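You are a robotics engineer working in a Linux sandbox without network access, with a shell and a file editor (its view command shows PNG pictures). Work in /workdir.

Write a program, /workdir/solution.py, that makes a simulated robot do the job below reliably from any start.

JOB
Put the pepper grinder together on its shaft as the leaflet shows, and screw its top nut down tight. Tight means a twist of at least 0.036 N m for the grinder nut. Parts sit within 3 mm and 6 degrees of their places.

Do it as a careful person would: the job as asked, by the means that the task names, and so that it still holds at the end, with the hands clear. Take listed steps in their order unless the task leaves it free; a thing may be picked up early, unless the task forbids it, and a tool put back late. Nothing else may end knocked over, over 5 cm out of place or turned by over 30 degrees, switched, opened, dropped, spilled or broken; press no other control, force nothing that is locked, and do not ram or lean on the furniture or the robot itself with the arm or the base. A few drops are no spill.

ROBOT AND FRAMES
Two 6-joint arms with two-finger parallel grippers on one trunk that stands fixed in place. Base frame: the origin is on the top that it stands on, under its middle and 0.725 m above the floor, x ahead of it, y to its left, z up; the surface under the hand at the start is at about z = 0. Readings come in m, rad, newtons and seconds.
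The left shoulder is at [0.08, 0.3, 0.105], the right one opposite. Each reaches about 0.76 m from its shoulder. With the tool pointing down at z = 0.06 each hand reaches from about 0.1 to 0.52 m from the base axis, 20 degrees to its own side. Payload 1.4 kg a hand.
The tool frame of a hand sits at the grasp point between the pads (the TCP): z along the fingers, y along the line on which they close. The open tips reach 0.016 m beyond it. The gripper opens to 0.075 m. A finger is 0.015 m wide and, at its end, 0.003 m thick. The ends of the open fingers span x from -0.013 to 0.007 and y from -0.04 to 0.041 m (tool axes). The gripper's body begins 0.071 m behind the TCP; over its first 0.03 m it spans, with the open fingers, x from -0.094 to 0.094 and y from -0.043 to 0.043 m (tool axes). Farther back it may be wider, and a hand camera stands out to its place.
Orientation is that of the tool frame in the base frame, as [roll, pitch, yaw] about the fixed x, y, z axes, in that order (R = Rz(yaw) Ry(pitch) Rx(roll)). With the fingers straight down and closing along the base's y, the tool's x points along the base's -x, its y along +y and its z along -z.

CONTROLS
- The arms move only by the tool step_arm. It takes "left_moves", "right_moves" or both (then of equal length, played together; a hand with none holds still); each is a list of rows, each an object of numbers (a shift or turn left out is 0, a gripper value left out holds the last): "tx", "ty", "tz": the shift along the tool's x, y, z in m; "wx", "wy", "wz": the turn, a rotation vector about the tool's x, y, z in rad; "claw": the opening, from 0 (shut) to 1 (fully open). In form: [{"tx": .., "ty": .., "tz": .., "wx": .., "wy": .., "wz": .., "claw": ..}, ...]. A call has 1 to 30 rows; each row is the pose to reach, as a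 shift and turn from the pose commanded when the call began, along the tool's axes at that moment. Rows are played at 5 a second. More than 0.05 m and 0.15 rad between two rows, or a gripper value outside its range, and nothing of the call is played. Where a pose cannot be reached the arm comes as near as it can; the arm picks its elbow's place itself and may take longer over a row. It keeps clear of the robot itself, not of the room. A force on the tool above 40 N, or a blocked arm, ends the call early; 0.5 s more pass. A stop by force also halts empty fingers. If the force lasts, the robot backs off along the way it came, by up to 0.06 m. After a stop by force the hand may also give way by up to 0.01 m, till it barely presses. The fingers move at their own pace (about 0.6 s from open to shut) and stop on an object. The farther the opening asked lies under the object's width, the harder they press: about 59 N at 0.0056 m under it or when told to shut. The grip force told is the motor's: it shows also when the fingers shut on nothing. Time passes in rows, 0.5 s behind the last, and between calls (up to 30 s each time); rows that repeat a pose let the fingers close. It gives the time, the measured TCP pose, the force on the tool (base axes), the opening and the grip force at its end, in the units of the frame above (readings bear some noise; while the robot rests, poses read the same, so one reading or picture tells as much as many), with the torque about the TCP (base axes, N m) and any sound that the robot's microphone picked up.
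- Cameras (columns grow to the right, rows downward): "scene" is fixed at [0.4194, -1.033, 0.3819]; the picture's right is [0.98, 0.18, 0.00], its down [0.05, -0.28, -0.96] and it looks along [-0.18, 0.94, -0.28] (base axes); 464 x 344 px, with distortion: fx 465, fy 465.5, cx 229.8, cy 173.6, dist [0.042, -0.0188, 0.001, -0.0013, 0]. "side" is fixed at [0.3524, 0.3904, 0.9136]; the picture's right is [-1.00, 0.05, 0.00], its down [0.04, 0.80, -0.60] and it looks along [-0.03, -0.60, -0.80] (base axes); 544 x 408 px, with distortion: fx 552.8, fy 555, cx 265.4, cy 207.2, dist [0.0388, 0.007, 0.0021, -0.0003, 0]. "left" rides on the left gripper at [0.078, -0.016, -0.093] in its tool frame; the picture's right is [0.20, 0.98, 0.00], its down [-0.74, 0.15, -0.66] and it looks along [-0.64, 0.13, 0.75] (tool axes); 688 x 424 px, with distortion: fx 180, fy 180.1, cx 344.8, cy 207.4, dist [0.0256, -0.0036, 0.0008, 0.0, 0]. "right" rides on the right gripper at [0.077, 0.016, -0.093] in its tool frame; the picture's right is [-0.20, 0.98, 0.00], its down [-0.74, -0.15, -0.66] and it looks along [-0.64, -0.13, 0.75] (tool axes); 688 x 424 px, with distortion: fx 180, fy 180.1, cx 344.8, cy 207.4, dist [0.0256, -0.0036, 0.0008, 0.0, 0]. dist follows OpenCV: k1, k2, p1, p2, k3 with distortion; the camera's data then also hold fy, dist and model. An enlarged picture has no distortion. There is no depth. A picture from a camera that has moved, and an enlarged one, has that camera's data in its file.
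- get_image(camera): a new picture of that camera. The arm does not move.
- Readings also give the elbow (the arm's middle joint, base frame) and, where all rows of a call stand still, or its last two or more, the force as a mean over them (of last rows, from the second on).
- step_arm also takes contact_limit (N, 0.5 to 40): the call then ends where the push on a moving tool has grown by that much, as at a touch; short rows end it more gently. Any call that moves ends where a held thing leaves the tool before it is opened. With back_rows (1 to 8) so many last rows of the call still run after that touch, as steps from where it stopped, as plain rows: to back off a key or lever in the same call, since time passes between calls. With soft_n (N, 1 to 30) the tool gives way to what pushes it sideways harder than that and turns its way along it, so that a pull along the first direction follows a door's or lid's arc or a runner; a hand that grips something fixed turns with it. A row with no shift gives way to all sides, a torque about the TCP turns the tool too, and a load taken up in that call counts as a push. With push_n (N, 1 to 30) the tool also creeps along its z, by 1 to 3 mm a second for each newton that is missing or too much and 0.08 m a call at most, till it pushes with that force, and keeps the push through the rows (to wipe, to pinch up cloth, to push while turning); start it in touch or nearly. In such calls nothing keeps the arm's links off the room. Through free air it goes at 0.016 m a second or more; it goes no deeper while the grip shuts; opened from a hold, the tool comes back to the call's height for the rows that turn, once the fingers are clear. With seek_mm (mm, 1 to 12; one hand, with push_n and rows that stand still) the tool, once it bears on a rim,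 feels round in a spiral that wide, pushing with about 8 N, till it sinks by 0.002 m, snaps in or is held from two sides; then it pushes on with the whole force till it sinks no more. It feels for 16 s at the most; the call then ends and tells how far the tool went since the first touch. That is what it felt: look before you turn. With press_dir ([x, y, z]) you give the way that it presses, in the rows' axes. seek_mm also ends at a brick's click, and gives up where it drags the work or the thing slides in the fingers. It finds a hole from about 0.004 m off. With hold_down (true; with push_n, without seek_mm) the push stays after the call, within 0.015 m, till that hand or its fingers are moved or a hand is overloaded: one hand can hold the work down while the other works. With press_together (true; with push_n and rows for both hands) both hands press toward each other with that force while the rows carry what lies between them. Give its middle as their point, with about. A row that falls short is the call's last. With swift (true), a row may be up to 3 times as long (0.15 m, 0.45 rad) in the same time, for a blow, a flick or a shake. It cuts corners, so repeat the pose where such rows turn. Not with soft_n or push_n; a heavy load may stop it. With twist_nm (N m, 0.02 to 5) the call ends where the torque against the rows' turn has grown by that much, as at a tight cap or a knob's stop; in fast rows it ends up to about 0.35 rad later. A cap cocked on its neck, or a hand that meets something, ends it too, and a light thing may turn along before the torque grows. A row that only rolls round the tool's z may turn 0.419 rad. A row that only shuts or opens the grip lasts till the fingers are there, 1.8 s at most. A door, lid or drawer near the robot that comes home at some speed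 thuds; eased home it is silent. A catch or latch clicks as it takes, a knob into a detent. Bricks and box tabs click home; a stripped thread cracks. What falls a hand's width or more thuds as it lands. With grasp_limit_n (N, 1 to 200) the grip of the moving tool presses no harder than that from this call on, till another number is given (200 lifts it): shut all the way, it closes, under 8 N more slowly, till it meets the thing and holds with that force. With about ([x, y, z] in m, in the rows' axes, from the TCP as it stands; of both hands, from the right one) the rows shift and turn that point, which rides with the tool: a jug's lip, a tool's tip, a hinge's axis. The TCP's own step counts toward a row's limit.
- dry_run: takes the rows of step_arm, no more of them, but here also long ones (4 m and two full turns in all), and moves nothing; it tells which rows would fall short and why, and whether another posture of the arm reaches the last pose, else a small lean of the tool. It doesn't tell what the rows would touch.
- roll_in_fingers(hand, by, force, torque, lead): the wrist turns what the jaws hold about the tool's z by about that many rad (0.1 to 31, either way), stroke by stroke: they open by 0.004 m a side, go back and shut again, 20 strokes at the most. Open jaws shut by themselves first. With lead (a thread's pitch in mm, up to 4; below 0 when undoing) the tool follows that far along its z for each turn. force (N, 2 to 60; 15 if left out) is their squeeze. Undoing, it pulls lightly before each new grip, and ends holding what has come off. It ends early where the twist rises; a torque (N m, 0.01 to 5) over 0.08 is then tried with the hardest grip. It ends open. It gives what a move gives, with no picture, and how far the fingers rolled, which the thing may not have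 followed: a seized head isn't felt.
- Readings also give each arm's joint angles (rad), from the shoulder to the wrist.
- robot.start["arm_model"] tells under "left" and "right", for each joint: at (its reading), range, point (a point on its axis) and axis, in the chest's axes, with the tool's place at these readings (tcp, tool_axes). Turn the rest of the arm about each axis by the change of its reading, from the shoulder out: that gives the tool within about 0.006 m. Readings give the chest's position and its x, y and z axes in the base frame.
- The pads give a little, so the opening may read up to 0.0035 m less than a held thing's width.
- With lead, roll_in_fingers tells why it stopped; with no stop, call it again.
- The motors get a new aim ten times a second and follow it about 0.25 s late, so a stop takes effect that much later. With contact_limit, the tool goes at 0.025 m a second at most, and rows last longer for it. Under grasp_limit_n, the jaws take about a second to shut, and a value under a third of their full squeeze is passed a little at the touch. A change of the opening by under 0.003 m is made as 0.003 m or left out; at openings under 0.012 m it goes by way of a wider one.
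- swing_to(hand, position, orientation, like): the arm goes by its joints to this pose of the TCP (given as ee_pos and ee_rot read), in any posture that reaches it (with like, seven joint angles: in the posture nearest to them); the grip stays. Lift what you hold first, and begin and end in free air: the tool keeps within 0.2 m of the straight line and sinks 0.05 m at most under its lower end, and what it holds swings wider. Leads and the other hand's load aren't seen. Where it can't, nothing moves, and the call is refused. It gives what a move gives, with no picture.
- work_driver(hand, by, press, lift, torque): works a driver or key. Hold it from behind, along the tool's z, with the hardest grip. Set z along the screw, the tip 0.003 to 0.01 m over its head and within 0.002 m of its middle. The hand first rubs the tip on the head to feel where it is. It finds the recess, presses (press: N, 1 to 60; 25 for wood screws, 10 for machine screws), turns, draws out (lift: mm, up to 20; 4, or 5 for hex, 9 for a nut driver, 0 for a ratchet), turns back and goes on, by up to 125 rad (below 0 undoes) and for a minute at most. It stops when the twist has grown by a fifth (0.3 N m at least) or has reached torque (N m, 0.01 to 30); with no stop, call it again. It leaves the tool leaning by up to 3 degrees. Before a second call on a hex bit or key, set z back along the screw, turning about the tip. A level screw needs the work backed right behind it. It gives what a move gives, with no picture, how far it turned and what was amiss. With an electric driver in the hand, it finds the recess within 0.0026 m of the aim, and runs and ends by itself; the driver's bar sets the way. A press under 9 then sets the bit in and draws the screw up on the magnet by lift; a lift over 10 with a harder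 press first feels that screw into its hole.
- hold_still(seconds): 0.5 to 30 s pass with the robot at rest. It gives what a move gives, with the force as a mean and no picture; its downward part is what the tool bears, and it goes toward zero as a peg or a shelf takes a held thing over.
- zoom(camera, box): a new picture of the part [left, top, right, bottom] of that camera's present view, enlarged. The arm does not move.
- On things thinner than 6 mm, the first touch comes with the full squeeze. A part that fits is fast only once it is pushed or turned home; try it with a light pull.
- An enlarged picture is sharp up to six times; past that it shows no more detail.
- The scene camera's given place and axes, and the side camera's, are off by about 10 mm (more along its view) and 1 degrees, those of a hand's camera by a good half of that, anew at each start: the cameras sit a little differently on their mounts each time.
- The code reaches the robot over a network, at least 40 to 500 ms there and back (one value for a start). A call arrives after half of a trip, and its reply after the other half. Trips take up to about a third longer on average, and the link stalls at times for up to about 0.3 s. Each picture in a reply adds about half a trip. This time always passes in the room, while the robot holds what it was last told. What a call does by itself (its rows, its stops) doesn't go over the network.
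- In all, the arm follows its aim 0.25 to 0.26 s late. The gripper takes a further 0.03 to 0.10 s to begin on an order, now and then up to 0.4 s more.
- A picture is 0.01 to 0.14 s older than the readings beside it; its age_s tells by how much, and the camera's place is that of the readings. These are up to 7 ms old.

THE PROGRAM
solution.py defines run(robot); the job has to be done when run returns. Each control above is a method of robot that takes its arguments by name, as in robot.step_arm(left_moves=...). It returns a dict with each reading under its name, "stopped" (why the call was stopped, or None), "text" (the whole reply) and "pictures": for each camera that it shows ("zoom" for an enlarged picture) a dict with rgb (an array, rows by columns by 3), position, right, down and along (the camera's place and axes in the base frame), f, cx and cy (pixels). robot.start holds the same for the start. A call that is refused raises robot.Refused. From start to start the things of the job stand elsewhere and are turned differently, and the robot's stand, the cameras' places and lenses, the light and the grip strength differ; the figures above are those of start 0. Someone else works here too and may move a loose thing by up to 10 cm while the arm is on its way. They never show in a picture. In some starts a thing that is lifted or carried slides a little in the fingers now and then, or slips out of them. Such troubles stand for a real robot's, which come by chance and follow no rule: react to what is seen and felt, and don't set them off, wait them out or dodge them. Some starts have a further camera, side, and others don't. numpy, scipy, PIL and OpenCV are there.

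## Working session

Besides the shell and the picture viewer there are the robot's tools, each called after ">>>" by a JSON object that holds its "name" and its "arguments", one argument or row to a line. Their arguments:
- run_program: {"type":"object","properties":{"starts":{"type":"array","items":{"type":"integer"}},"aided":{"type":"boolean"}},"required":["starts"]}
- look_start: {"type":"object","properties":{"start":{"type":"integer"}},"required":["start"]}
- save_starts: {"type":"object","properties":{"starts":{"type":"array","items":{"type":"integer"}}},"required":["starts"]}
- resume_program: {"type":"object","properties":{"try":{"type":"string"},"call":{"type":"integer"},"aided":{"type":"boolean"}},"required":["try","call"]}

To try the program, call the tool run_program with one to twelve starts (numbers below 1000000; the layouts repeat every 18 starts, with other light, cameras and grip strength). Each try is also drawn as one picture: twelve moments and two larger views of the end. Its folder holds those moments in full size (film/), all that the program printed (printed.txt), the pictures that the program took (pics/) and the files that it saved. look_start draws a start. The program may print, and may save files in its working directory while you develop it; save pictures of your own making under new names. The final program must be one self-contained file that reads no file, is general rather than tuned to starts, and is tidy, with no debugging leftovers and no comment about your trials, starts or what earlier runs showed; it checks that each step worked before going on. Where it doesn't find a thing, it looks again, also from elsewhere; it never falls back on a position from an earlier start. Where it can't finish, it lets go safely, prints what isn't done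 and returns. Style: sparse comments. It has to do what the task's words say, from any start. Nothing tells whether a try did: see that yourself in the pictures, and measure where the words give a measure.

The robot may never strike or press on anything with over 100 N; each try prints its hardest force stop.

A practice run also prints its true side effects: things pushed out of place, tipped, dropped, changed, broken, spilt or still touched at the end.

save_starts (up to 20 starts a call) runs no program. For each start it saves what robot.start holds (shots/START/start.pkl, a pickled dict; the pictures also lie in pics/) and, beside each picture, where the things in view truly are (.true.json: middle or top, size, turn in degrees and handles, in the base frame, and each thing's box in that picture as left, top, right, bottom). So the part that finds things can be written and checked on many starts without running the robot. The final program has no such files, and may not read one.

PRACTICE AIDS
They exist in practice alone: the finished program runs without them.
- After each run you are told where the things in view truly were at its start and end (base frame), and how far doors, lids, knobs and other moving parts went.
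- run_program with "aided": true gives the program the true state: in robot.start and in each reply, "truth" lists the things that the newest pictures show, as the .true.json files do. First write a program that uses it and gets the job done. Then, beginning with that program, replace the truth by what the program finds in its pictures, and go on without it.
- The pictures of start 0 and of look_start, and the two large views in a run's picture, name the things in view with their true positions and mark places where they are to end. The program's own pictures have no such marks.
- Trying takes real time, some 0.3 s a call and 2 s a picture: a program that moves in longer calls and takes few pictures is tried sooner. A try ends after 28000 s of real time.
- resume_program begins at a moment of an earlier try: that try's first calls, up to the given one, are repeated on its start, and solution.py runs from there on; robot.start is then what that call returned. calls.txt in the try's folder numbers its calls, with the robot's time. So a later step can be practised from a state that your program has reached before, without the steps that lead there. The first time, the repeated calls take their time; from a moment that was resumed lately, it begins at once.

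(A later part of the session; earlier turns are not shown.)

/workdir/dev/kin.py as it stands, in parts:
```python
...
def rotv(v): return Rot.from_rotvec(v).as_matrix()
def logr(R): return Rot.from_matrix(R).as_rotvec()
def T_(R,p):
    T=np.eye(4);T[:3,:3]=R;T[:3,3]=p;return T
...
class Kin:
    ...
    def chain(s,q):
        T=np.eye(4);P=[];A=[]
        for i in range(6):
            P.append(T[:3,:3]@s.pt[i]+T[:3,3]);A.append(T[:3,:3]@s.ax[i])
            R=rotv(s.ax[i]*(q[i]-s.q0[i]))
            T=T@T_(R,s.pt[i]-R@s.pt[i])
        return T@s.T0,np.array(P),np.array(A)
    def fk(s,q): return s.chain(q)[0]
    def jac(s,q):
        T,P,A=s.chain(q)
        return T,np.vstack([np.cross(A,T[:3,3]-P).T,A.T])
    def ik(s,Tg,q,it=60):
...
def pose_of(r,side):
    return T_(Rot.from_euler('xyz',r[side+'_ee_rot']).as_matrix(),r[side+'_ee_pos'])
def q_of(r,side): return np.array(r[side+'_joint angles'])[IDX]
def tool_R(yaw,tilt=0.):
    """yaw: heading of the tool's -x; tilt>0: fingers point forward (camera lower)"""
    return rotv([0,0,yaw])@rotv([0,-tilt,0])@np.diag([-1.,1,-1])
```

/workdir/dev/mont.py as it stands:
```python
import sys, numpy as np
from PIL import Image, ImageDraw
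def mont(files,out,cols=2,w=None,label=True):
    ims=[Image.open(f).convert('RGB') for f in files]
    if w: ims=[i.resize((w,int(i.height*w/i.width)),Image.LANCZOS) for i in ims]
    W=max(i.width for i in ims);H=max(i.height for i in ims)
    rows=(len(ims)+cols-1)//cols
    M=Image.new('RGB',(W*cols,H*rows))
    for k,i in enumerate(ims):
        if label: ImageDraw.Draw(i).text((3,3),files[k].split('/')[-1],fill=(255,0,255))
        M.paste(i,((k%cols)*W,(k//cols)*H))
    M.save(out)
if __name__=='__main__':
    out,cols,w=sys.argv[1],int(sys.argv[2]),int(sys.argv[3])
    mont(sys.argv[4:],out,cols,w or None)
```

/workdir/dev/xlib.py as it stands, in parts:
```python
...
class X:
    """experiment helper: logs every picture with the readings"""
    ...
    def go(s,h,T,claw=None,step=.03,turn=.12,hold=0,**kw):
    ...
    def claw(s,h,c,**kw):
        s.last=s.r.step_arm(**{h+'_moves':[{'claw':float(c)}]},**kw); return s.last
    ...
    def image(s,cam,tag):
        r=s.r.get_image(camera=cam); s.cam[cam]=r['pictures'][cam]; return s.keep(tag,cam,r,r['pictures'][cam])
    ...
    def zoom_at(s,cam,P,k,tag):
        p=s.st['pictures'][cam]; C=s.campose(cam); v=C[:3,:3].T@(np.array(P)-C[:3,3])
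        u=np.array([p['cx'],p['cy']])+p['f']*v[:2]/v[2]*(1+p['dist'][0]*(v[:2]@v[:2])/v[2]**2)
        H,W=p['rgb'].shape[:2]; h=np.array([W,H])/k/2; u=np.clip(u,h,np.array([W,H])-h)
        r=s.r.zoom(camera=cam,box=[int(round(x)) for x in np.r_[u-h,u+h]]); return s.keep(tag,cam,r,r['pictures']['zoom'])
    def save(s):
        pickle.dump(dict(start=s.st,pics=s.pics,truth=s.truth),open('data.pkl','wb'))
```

View /workdir/dev/m.png

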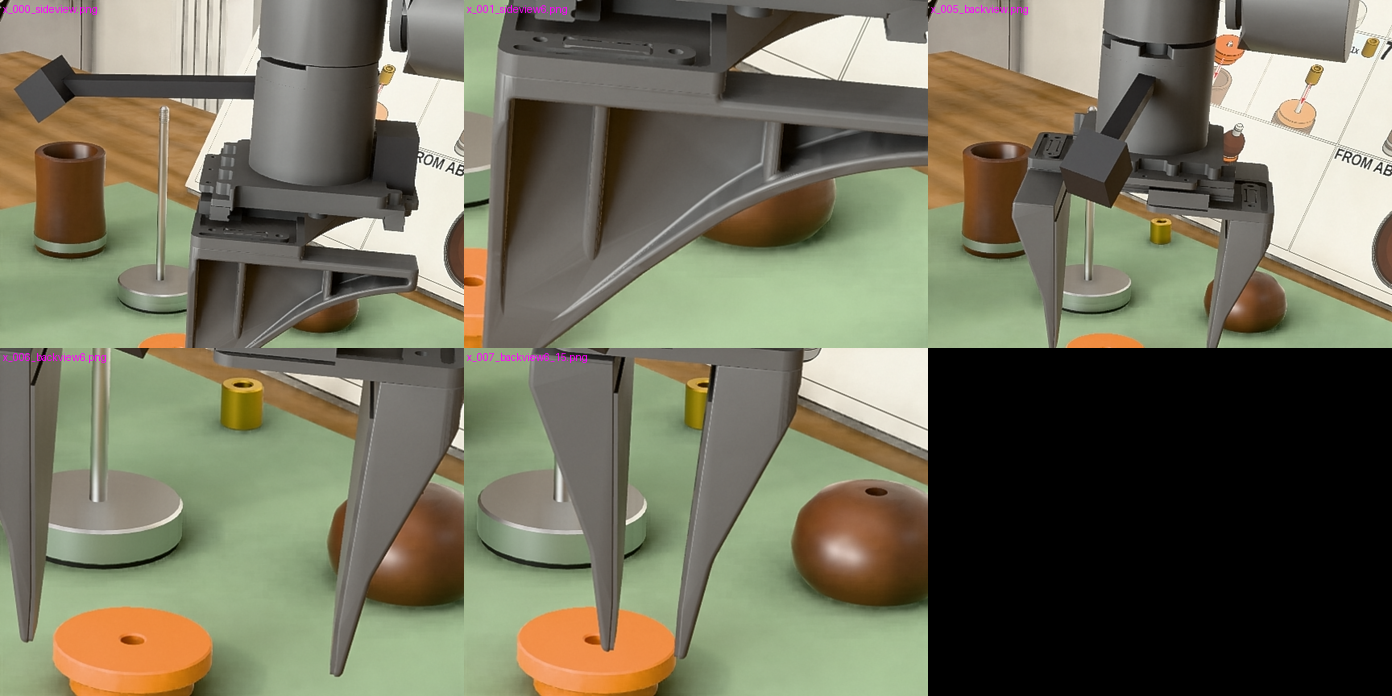

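View /workdir/dev/m2.png

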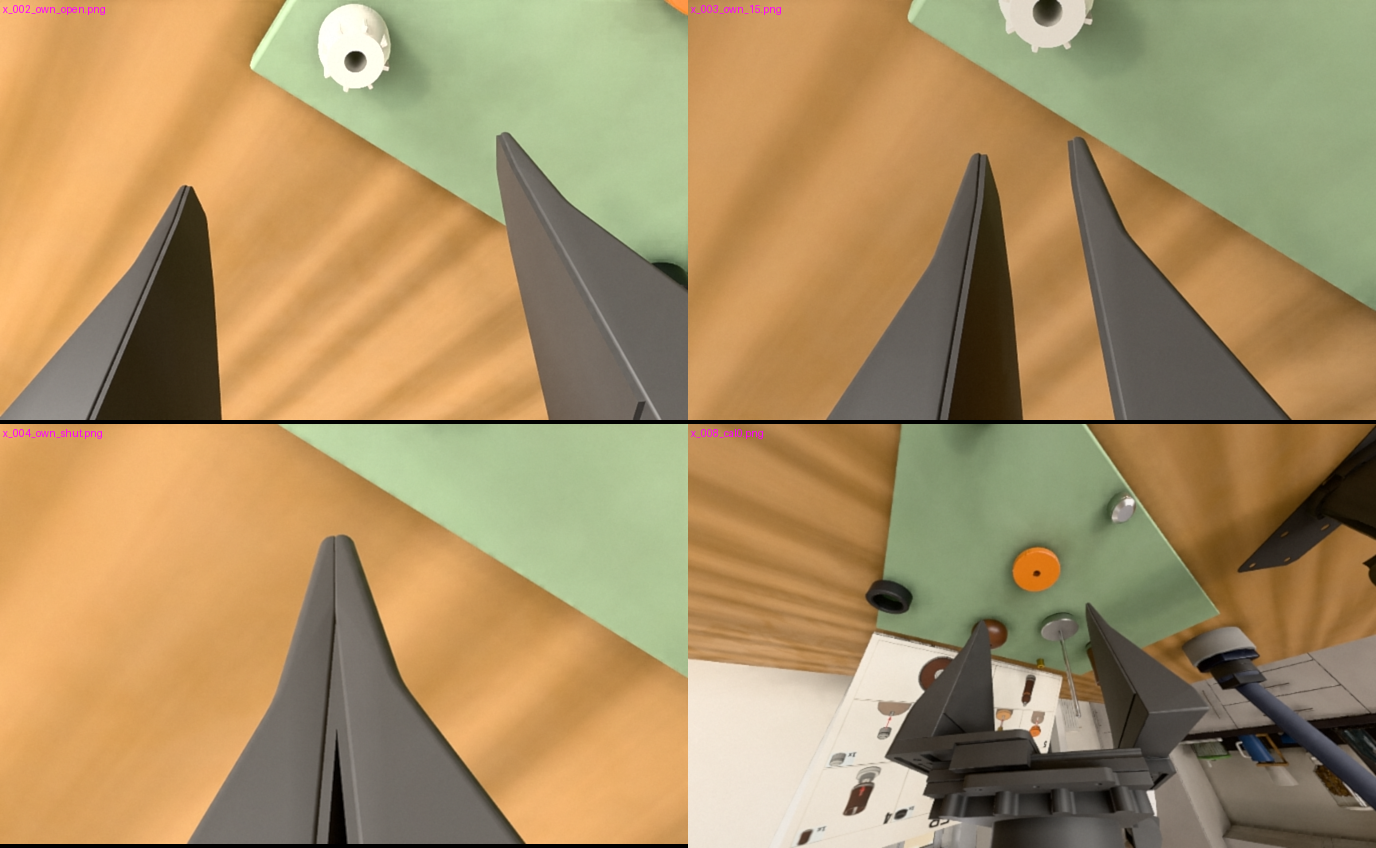

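```bash
cd /workdir
cat > dev/calib1.py <<'E'
import sys; sys.path.insert(0,'dev')
from kin import *
import pickle, cv2
from scipy.optimize import least_squares
from scipy.ndimage import map_coordinates
from PIL import Image
np.set_printoptions(precision=2,suppress=True,linewidth=200)
def campose(p): 
    U,_,V=np.linalg.svd(np.array([p['right'],p['down'],p['along']]).T); return T_(U@V,p['position'])
def proj(p,C,P):
    v=(P-C[:3,3])@C[:3,:3]; z=np.maximum(v[:,2],1e-3); x=v[:,0]/z;y=v[:,1]/z
    if p.get('dist') is not None:
        k1,k2,p1,p2,k3=p['dist']; r=np.minimum(x*x+y*y,6); f=1+k1*r+k2*r*r
        x,y=x*f+2*p1*x*y+p2*(r+2*x*x),y*f+p1*(r+2*y*y)+2*p2*x*y
    return np.c_[p['cx']+p['f']*x,p['cy']+p.get('fy',p['f'])*y],v[:,2]
def green(rgb):
    f=rgb.astype(np.float32)+4; return np.log(f[...,1]/f[...,0])
def board_pts(B,C):
    out=[];a,b=.22,.15
    c=np.linalg.inv(B)@C[:,3]
    for n,t,h,L in [((1,0),(0,1),a,b),((-1,0),(0,1),a,b),((0,1),(1,0),b,a),((0,-1),(1,0),b,a)]:
        n=np.array(n);t=np.array(t)
        z=0 if c[:2]@n>h else .012
        for s in np.arange(-L+.008,L-.006,.004): out.append(np.r_[n*h+t*s,z,n,0,t,0])
    o=np.array(out); return o[:,:3]@B[:3,:3].T+B[:3,3],o[:,3:6]@B[:3,:3].T,o[:,6:]@B[:3,:3].T
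def fit(p,B):
    C0=campose(p); G=cv2.GaussianBlur(green(p['rgb']),(0,0),.7); H,W=G.shape; x=np.zeros(6)
    cam=lambda x:T_(rotv(x[3:])@C0[:3,:3],C0[:3,3]+x[:3])
    for rng_ in [30,20,10,5,3,3]:
        C=cam(x);P,N,Tn=board_pts(B,C); u,z=proj(p,C,P); t=proj(p,C,P+Tn*1e-3)[0]-u; n=np.c_[t[:,1],-t[:,0]]; n/=np.linalg.norm(n,axis=1)[:,None]+1e-12
        n*=np.sign(((proj(p,C,P+N*1e-3)[0]-u)*n).sum(1))[:,None]
        ok=(z>.03)&(u>4).all(1)&(u<[W-5,H-5]).all(1); P,u,n=P[ok],u[ok],n[ok]
        s=np.arange(-rng_-2,rng_+2.01,.25); S=u[:,None]+s[None,:,None]*n[:,None]
        g=map_coordinates(G,[S[...,1],S[...,0]],order=1,mode='nearest')
        d=g[:,:-16]-g[:,16:]; d2=(g[:,6:-10]-g[:,10:-6])*((g[:,:-16]>.04)&(g[:,16:]<-.12)); k=d2.argmax(1); ok=d2.max(1)>.03
        # half-level crossing
        off=[]
        for i,kk in enumerate(k):
            w=g[i,kk:kk+17]; off.append(s[kk]+.25*(np.clip((w-w[-1])/(w[0]-w[-1]+1e-9),0,1).sum()-.5))
        m=(u+np.array(off)[:,None]*n)[ok];P,n=P[ok],n[ok]
        f=lambda x:np.r_[((proj(p,cam(x),P)[0]-m)*n).sum(1),x[:3]/.03,x[3:]/.2]
        r=least_squares(f,x,loss='cauchy',f_scale=max(rng_/8,.4),x_scale=[.01]*3+[.05]*3); x=r.x
    cov=np.linalg.inv(r.jac.T@r.jac)*.3**2
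    return cam(x),np.sqrt(np.diag(cov)),np.median(np.abs(r.fun)),len(m),m
if __name__=='__main__':
  for run in sys.argv[1:]:
    d=pickle.load(open(run+'/data.pkl','rb')); b=d['truth']['grinder board']
    B=T_(rotv([0,0,np.radians(b['yaw'])]),b['centre'][:2]+[0]); out=[]
    print(run)
    for e in d['pics']:
        if not e['tag'].startswith('cal'): continue
        p=e['pic']; C,sd,med,n,m=fit(p,B); C0=campose(p); T=pose_of(e['read'],e['cam']); Tt=C@np.linalg.inv(C0)@T
        out.append(dict(C=C,C0=C0,sd=sd,T=T,q=q_of(e['read'],e['cam']),n=n,med=med,hand=e['cam']))
        if run==sys.argv[1]: print(e['tag'],q_of(e['read'],e['cam']),'dcam',(C[:3,3]-C0[:3,3])*1e3,'drot(tool)',np.degrees(logr(T[:3,:3].T@Tt[:3,:3])),'dtcp',(Tt-T)[:3,3]*1e3,'sd',round(sd[:3].max()*1e3,1),round(med,2),n)
    pickle.dump(out,open(run+'/cal.pkl','wb'))
E
python3 dev/calib1.py runs/006_start0 runs/006_start18 runs/006_start36
```

```text
runs/006_start0
cal0 [ 0.01  0.13  1.72  1.31  1.29 -1.6 ] dcam [ 6.45 -2.14 -1.01] drot(tool) [-2.47  0.58 -1.23] dtcp [ 0.77 -2.61 -2.45] sd 0.3 0.1 253
cal1 [ 0.06  0.13  1.5   1.49  1.55 -0.79] dcam [ 5.05 -4.48  2.49] drot(tool) [-1.8   1.83 -1.76] dtcp [-0.6  -2.91 -0.42] sd 0.3 0.1 278
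cal2 [-0.14  0.4   1.2   1.49  1.3  -1.43] dcam [ 5.86 -0.5   0.06] drot(tool) [-2.56  0.99 -1.44] dtcp [-0.23  0.45 -2.14] sd 0.4 0.1 260
cal3 [-0.34  0.1   1.54  1.31  1.45 -0.51] dcam [ 1.45 -2.87 -0.59] drot(tool) [-1.99  2.1  -1.84] dtcp [-1.82  2.34 -4.42] sd 2.1 0.1 162
cal4 [-0.22 -0.2   2.15  0.36  1.32 -0.22] dcam [-1.55  0.52 -3.1 ] drot(tool) [-0.17  2.82 -1.1 ] dtcp [-1.67  2.23 -8.86] sd 8.0 0.08 69
cal5 [-0.13 -0.2   1.8   0.83  1.28 -0.32] dcam [-0.9  -0.4  -1.51] drot(tool) [-0.3   2.76 -0.84] dtcp [-1.94  0.95 -7.19] sd 7.9 0.06 112
cal6 [-0.27 -0.26  1.68  1.01  1.34 -0.27] dcam [-1.91  0.9  -2.17] drot(tool) [-0.73  2.62 -1.11] dtcp [-2.71  3.48 -7.59] sd 8.0 0.05 109
cal7 [-0.01  0.3   1.46  1.33  1.4  -1.33] dcam [ 5.03 -2.55  0.21] drot(tool) [-2.46  0.99 -1.28] dtcp [-0.79 -2.06 -1.88] sd 0.5 0.1 241
cal8 [-0.37 -0.05  1.5   1.04  1.19 -0.45] dcam [-1.33  0.59 -1.18] drot(tool) [-1.22  2.49 -0.75] dtcp [-2.44  3.42 -6.46] sd 8.0 0.06 86
cal9 [-0.09 -0.44  2.18  1.16  1.41 -0.58] dcam [-1.78 -3.3  -0.26] drot(tool) [-1.16  1.81 -1.38] dtcp [-5.17 -0.9  -3.59] sd 0.8 0.1 218
cal10 [-0.26  0.34  1.24  1.32  1.56 -0.07] dcam [-0.56 -2.04 -0.11] drot(tool) [-1.03  2.48 -1.92] dtcp [-2.48  2.6  -4.38] sd 3.4 0.06 124
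cal11 [-0.56 -0.08  1.57  1.31  1.01 -0.98] dcam [-0.41 -1.94 -5.28] drot(tool) [-2.37  0.95 -0.35] dtcp [-2.64  1.82 -7.63] sd 1.4 0.09 148
cal12 [-0.16 -0.04  1.84  1.4   1.36 -1.86] dcam [ 5.2  -0.69 -1.22] drot(tool) [-2.19 -0.22 -1.35] dtcp [-0.22 -0.64 -1.26] sd 0.5 0.08 262
cal13 [-0.07  0.13  1.22  1.45  1.36 -0.53] dcam [ 1.26 -6.64 -1.19] drot(tool) [-1.7   2.1  -1.36] dtcp [-2.39 -3.39 -5.35] sd 4.7 0.1 171
cal14 [-0.39 -0.03  1.83  1.12  1.38 -0.71] dcam [-0.74 -1.73 -0.11] drot(tool) [-1.95  1.66 -1.33] dtcp [-3.88  2.47 -3.32] sd 1.5 0.06 163
cal15 [-0.38 -0.57  2.23  1.06  1.38 -0.4 ] dcam [-116.5   108.81   26.7 ] drot(tool) [ 9.14 -1.24  0.12] dtcp [-116.32   94.16   32.36] sd 1.0 0.1 180
cal16 [-0.38 -0.03  1.81  0.71  1.16 -0.47] dcam [-1.84  1.03 -1.75] drot(tool) [-1.01  2.37 -0.52] dtcp [-2.84  3.24 -6.79] sd 7.9 0.09 94
cal17 [-0.53 -0.44  1.69  1.15  1.04 -0.5 ] dcam [-2.75  1.85 -3.08] drot(tool) [-1.2   2.04 -0.34] dtcp [-2.95  4.29 -7.54] sd 8.3 0.08 101
cal18 [-0.06  0.39  1.35  1.4   1.55 -1.57] dcam [ 7.37 -1.39 -0.89] drot(tool) [-2.59  0.36 -1.5 ] dtcp [ 1.12 -1.28 -1.96] sd 0.6 0.08 251
cal19 [-0.17 -0.12  1.88  1.38  1.03 -1.58] dcam [ 3.04 -1.1  -1.06] drot(tool) [-2.12  0.59 -0.76] dtcp [-1.4  -0.42 -2.57] sd 0.3 0.1 229
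cal20 [-0.24  0.09  1.49  1.37  1.52 -0.28] dcam [ 0.67 -5.08 -1.09] drot(tool) [-1.53  2.16 -2.08] dtcp [-1.96  0.08 -4.87] sd 1.5 0.08 161
cal21 [-0.1   0.37  1.29  1.44  1.36 -1.38] dcam [ 4.7  -2.99 -0.66] drot(tool) [-2.49  0.8  -1.13] dtcp [-0.85 -2.06 -2.48] sd 0.4 0.11 255
cal22 [-0.46  0.28  1.52  1.33  1.06 -1.53] dcam [ 1.53 -1.22 -1.21] drot(tool) [-2.19  0.11 -0.64] dtcp [-2.24  1.15 -1.78] sd 1.0 0.14 245
cal23 [ 0.08 -0.22  2.05  1.22  1.49 -0.69] dcam [ 0.84 -3.32  1.98] drot(tool) [-1.18  1.97 -2.04] dtcp [-4.13 -1.65 -1.24] sd 0.5 0.09 241
runs/006_start18
runs/006_start36
```

```bash
cd /workdir; cat > dev/calib2.py <<'E'
import sys; sys.path.insert(0,'dev')
from calib1 import *
def grav(K,q):
    T,P,A=K.chain(q)
    ms=[(1.5,(P[1]+P[2])/2,1),(1.0,(P[2]+P[3])/2,2),(.45,P[4],3),(.4,P[5],4),(.7,T[:3,3]+T[:3,:3]@[-.044,0,-.085],5)]
    return np.array([sum(m*9.81*np.cross(c-P[i],[0,0,-1])@A[i] for m,c,l in ms if l>=i) for i in range(6)])
def se(x): return T_(rotv(x[3:]),x[:3])
for run in sys.argv[1:]:
    d=pickle.load(open(run+'/data.pkl','rb')); o=[e for e in pickle.load(open(run+'/cal.pkl','rb')) if np.linalg.norm((e['C']-e['C0'])[:3,3])<.03]
    h=o[0]['hand']; K=Kin(d['start'],h)
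    for e in o: e['g']=grav(K,e['q']); e['M']=np.linalg.inv(e['T'])@e['C0']; e['q']=K.ik(e['T'],e['q'])[0]
    for i,e in enumerate(o): e['dir']=np.sign(e['q']-o[i-1]['q'])
    for name,use in [('cam only',(0,0,0,0)),('offsets',(1,0,0,0)),('offs+grav',(1,1,0,0)),('offs+grav+base',(1,1,1,0)),('offs+grav+backlash',(1,1,0,1))]:
        def res(x,raw=False):
            r=[]
            for e in o:
                C=se(x[18:24]*use[2])@K.fk(e['q']+x[6:12]*use[0]+x[12:18]*e['g']*use[1]+x[24:30]*e['dir']*use[3])@e['M']@se(x[:6])
                v=np.r_[(C-e['C'])[:3,3],logr(C[:3,:3]@e['C'][:3,:3].T)]
                r.append(v if raw else v/np.hypot(e['sd'],[2e-4]*3+[1e-3]*3))
            return np.array(r) if raw else np.r_[np.ravel(r),x/np.r_[[.005]*3,[.012]*3,[.03]*6,[.03]*6,[.003]*3,[.01]*3,[.01]*6]]
        r=least_squares(res,np.zeros(30),x_scale=.01); x=r.x; rr=res(x,True); good=np.array([e['sd'][:3].max()<.0016 for e in o])
        print(run,name,'cost',round(r.cost,1),'rms mm',np.sqrt((rr[good,:3]**2).mean(0))*1e3,'deg',np.degrees(np.sqrt((rr[good,3:]**2).mean(0))),good.sum())
        if use[0]: print('    cam',x[:3]*1e3,np.degrees(x[3:6]),'off',np.degrees(x[6:12]),'grav deg/Nm',np.degrees(x[12:18]), 'base',x[18:21]*1e3,np.degrees(x[21:24]),'bl',np.degrees(x[24:]))
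    print(o[0]['g'],o[3]['g'])
E
python3 dev/calib2.py runs/006_start0 runs/006_start18 runs/006_start36
```

```text
runs/006_start0 cam only cost 1207.8 rms mm [1.94 1.61 1.82] deg [0.83 0.36 0.39] 14
runs/006_start0 offsets cost 428.9 rms mm [1.35 1.68 1.79] deg [0.32 0.16 0.23] 14
    cam [-2.74  0.41 -0.99] [0.41 0.41 0.38] off [ 0.27  0.98 -0.41  1.22  0.26 -1.48] grav deg/Nm [0. 0. 0. 0. 0. 0.] base [0. 0. 0.] [0. 0. 0.] bl [0. 0. 0. 0. 0. 0.]
runs/006_start0 offs+grav cost 367.6 rms mm [1.17 1.47 1.54] deg [0.3  0.16 0.23] 14
    cam [-2.35  0.5  -1.23] [0.4  0.49 0.37] off [ 0.26  0.8  -7.46  1.34  0.45 -1.43] grav deg/Nm [-0.    0.04  1.32 -0.61 -1.05 -0.06] base [0. 0. 0.] [0. 0. 0.] bl [0. 0. 0. 0. 0. 0.]
runs/006_start0 offs+grav+base cost 181.8 rms mm [1.13 0.99 1.1 ] deg [0.16 0.08 0.21] 14
    cam [-1.03 -0.77 -1.37] [0.2  0.45 0.1 ] off [-1.07  0.66 -0.68  1.27 -0.03 -1.6 ] grav deg/Nm [ 0.    0.08  0.34  0.37  1.28 -0.02] base [ 6.51 -1.58 -2.89] [-0.35 -1.49  1.04] bl [0. 0. 0. 0. 0. 0.]
runs/006_start0 offs+grav+backlash cost 261.6 rms mm [0.68 1.07 1.49] deg [0.3  0.18 0.14] 14
    cam [-2.14  0.79 -2.35] [0.44 0.43 0.3 ] off [ 0.35  0.78 -7.43  1.15  0.55 -1.44] grav deg/Nm [-0.    0.05  1.33 -0.47 -1.96 -0.05] base [-0.  0. -0.] [ 0.  0. -0.] bl [-0.1   0.14  0.16  0.05 -0.18 -0.19]
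[ 0.    6.3   5.22  0.15  0.19 -0.  ] [ 0.    6.36  5.53  0.53  0.08 -0.  ]
runs/006_start18 cam only cost 1056.6 rms mm [1.83 1.12 1.87] deg [0.97 0.23 0.3 ] 11
runs/006_start18 offsets cost 328.6 rms mm [1.21 1.27 1.55] deg [0.27 0.17 0.12] 11
    cam [-3.78  6.75  3.19] [-0.12 -0.    0.09] off [ 0.28  1.06 -0.51  1.35  0.34 -1.6 ] grav deg/Nm [0. 0. 0. 0. 0. 0.] base [0. 0. 0.] [0. 0. 0.] bl [0. 0. 0. 0. 0. 0.]
runs/006_start18 offs+grav cost 268.6 rms mm [1.   1.06 1.35] deg [0.25 0.14 0.12] 11
    cam [-3.3   6.78  2.63] [-0.03  0.06  0.06] off [ 0.27  0.86 -7.72  1.54  0.49 -1.53] grav deg/Nm [ 0.    0.05  1.34 -0.88 -1.49 -0.05] base [0. 0. 0.] [0. 0. 0.] bl [0. 0. 0. 0. 0. 0.]
runs/006_start18 offs+grav+base cost 131.2 rms mm [1.13 0.57 0.63] deg [0.1  0.09 0.12] 11
    cam [-1.58  6.63  1.85] [-0.18 -0.06 -0.16] off [-1.01  0.6  -0.87  1.68  0.25 -1.77] grav deg/Nm [ 0.    0.08  0.29  0.12  0.66 -0.01] base [ 6.11 -0.46 -3.3 ] [-0.05 -1.32  1.02] bl [0. 0. 0. 0. 0. 0.]
runs/006_start18 offs+grav+backlash cost 215.5 rms mm [0.65 0.93 1.36] deg [0.26 0.15 0.08] 11
    cam [-3.03  7.15  1.94] [-0.04  0.03  0.08] off [ 0.31  0.83 -7.13  1.36  0.6  -1.64] grav deg/Nm [-0.    0.05  1.25 -0.74 -2.11 -0.04] base [ 0.  0. -0.] [-0.  0.  0.] bl [-0.07  0.08  0.09 -0.05 -0.11 -0.16]
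[ 0.    6.26  5.22  0.15  0.19 -0.  ] [ 0.    6.33  5.53  0.54  0.08 -0.  ]
runs/006_start36 cam only cost 1069.0 rms mm [1.71 1.53 1.42] deg [0.87 0.42 0.3 ] 13
runs/006_start36 offsets cost 324.1 rms mm [1.23 1.6  1.2 ] deg [0.26 0.15 0.15] 13
    cam [-2.34  0.23  6.83] [-0.25 -0.4  -0.22] off [ 0.22  1.   -0.51  1.35  0.26 -0.73] grav deg/Nm [0. 0. 0. 0. 0. 0.] base [0. 0. 0.] [0. 0. 0.] bl [0. 0. 0. 0. 0. 0.]
runs/006_start36 offs+grav cost 271.1 rms mm [1.01 1.39 1.1 ] deg [0.27 0.16 0.16] 13
    cam [-1.76  0.33  6.58] [-0.26 -0.32 -0.18] off [ 0.2   0.94 -6.89  1.4   0.49 -0.71] grav deg/Nm [-0.    0.02  1.19 -0.49 -1.28 -0.04] base [0. 0. 0.] [0. 0. 0.] bl [0. 0. 0. 0. 0. 0.]
runs/006_start36 offs+grav+base cost 125.2 rms mm [1.13 0.7  0.6 ] deg [0.13 0.08 0.15] 13
    cam [-0.3  -0.59  6.46] [-0.4  -0.39 -0.45] off [-0.86  0.58 -0.48  1.44  0.29 -0.72] grav deg/Nm [-0.    0.07  0.22  0.46  0.71 -0.  ] base [ 5.77 -1.1  -1.63] [-0.01 -1.22  0.95] bl [0. 0. 0. 0. 0. 0.]
runs/006_start36 offs+grav+backlash cost 211.0 rms mm [0.58 1.06 1.07] deg [0.26 0.18 0.1 ] 13
    cam [-1.61  0.9   5.59] [-0.27 -0.41 -0.24] off [ 0.25  0.92 -6.73  1.27  0.53 -0.75] grav deg/Nm [-0.    0.03  1.2  -0.46 -1.73 -0.06] base [0. 0. 0.] [-0.  0.  0.] bl [-0.09  0.12  0.12 -0.02 -0.12 -0.1 ]
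[ 0.    6.25  5.23  0.16  0.19 -0.  ] [ 0.    6.36  5.53  0.53  0.08 -0.  ]
```

```bash
cd /workdir
cat > dev/exp3.py <<'E'
def run(robot):
    x=X(robot); h='right'; t0=time.time()
    x.go(h,T_(tool_R(0),[.38,-.40,.10])); x.claw(h,.3)
    x.zoom_at('scene',[.39,-.4,.11],6,'fingerside'); x.zoom_at('scene',[.36,-.4,.16],3,'handside'); x.claw(h,1)
    x.go(h,T_(tool_R(0,.6),[.38,-.40,.2]))
    def up():
        T=x.cmd[h].copy(); T=T_(tool_R(np.arctan2(T[1,1]*0-T[0,1],T[1,1]),.6),[T[0,3],T[1,3],.21]); x.go(h,T)
    for name,yaw,dz in [('grinding cone',0.0,.02),('grinder nut',0.3,.02),('shaft guide',-.2,.022),('grinding ring',0,.022),('grinder head',-.1,.025),('grinder barrel',1.2,.02),('grinder foot',.4,.02),('drive collar',0.1,.02)]:
        t=x.truth[name]; c=np.array(t['centre']); top=t['foot_top_z'][1]; tag=name.split()[1]
        f=np.array([np.cos(yaw),np.sin(yaw),0])
        for k,(tilt,back,lift) in enumerate([(.72,.03,dz+.005),(.35,.01,dz+.035)]):
            if tag=='collar' and k==0: lift=.08
            if tag=='foot': back=.06 if k==0 else 0; lift=-.03 if k==0 else .04
            p=np.r_[c[:2],top+lift]-f*back
            if k==0: x.go(h,T_(tool_R(yaw,.6),[p[0],p[1],.21]))
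            if tag=='foot' and k==1: up()
            x.go(h,T_(tool_R(yaw,tilt),p)); x.image(h,f'full_{tag}{k}')
            if tag=='foot':
                x.zoom_at(h,np.r_[c[:2],.02],4.5,f'z_{tag}{k}'); x.zoom_at(h,np.r_[c[:2],.14],6,f'z_tip{k}')
            else: x.zoom_at(h,c,{'barrel':2.6,'head':4.5,'guide':4.5}.get(tag,6),f'z_{tag}{k}')
        up()
    x.save(); print('real',time.time()-t0)
import time
E
cat dev/kin.py dev/xlib.py dev/exp3.py > solution.py
```

```text
(no output)
```

>>> {"name": "run_program", "arguments": {
  "starts": [0],
  "aided": true
}}

```text
start 0: the program ran to its end; ended at 66 s after 73 calls; force stops 0; side effects: none; picture: runs/007_start0/film.png
truly, at the start (base frame, m): grinding cone middle [0.371, -0.392, 0.022], turned 109.0 degrees; grinding ring middle [0.518, -0.272, 0.021], turned 83.0 degrees; grinder barrel middle [0.255, -0.075, 0.05], turned 110.0 degrees; shaft guide middle [0.356, -0.278, 0.02], turned -123.0 degrees; drive collar middle [0.374, -0.042, 0.02], turned -102.0 degrees; grinder head middle [0.438, -0.18, 0.028], turned -60.0 degrees; grinder nut middle [0.281, -0.32, 0.021], turned -179.0 degrees; grinder foot middle [0.332, -0.163, 0.08], turned -45.0 degrees; grinder board middle [0.325, -0.17, 0.006], turned -45.0 degrees; utility room door lever middle [0.416, 0.549, 0.296], turned to -0.0 degrees (shut 0.0, open 40.0); grinder leaflet middle [0.537, 0.018, 0.133], turned -47.0 degrees
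truly, at the end (base frame, m): grinding cone middle [0.371, -0.392, 0.022], turned 109.0 degrees; grinding ring middle [0.518, -0.272, 0.021], turned 83.0 degrees; grinder barrel middle [0.255, -0.075, 0.05], turned 110.0 degrees; shaft guide middle [0.356, -0.278, 0.02], turned -123.0 degrees; drive collar middle [0.374, -0.042, 0.02], turned -102.0 degrees; grinder head middle [0.438, -0.18, 0.028], turned -60.0 degrees; grinder nut middle [0.281, -0.32, 0.021], turned -179.0 degrees; grinder leaflet middle [0.537, 0.018, 0.133], turned -47.0 degrees; grinder foot middle [0.332, -0.163, 0.08], turned -45.0 degrees; grinder board middle [0.325, -0.17, 0.006], turned -45.0 degrees
truly, parts that move: utility room door lever turns from 0 (shut) to 40 (open) degrees: -0 at the start, -0 to -0 on the way, -0 at the end
real 57.96680760383606
```

```bash
cd /workdir; cd runs/007_start0; cat printed.txt; python3 ../../dev/mont.py ../../dev/m.png 3 520 x_000* x_001* x_*_z_*0.png ;  python3 ../../dev/mont.py ../../dev/m2.png 3 520 x_*_z_*1.png
```

```text
real 57.96680760383606
```

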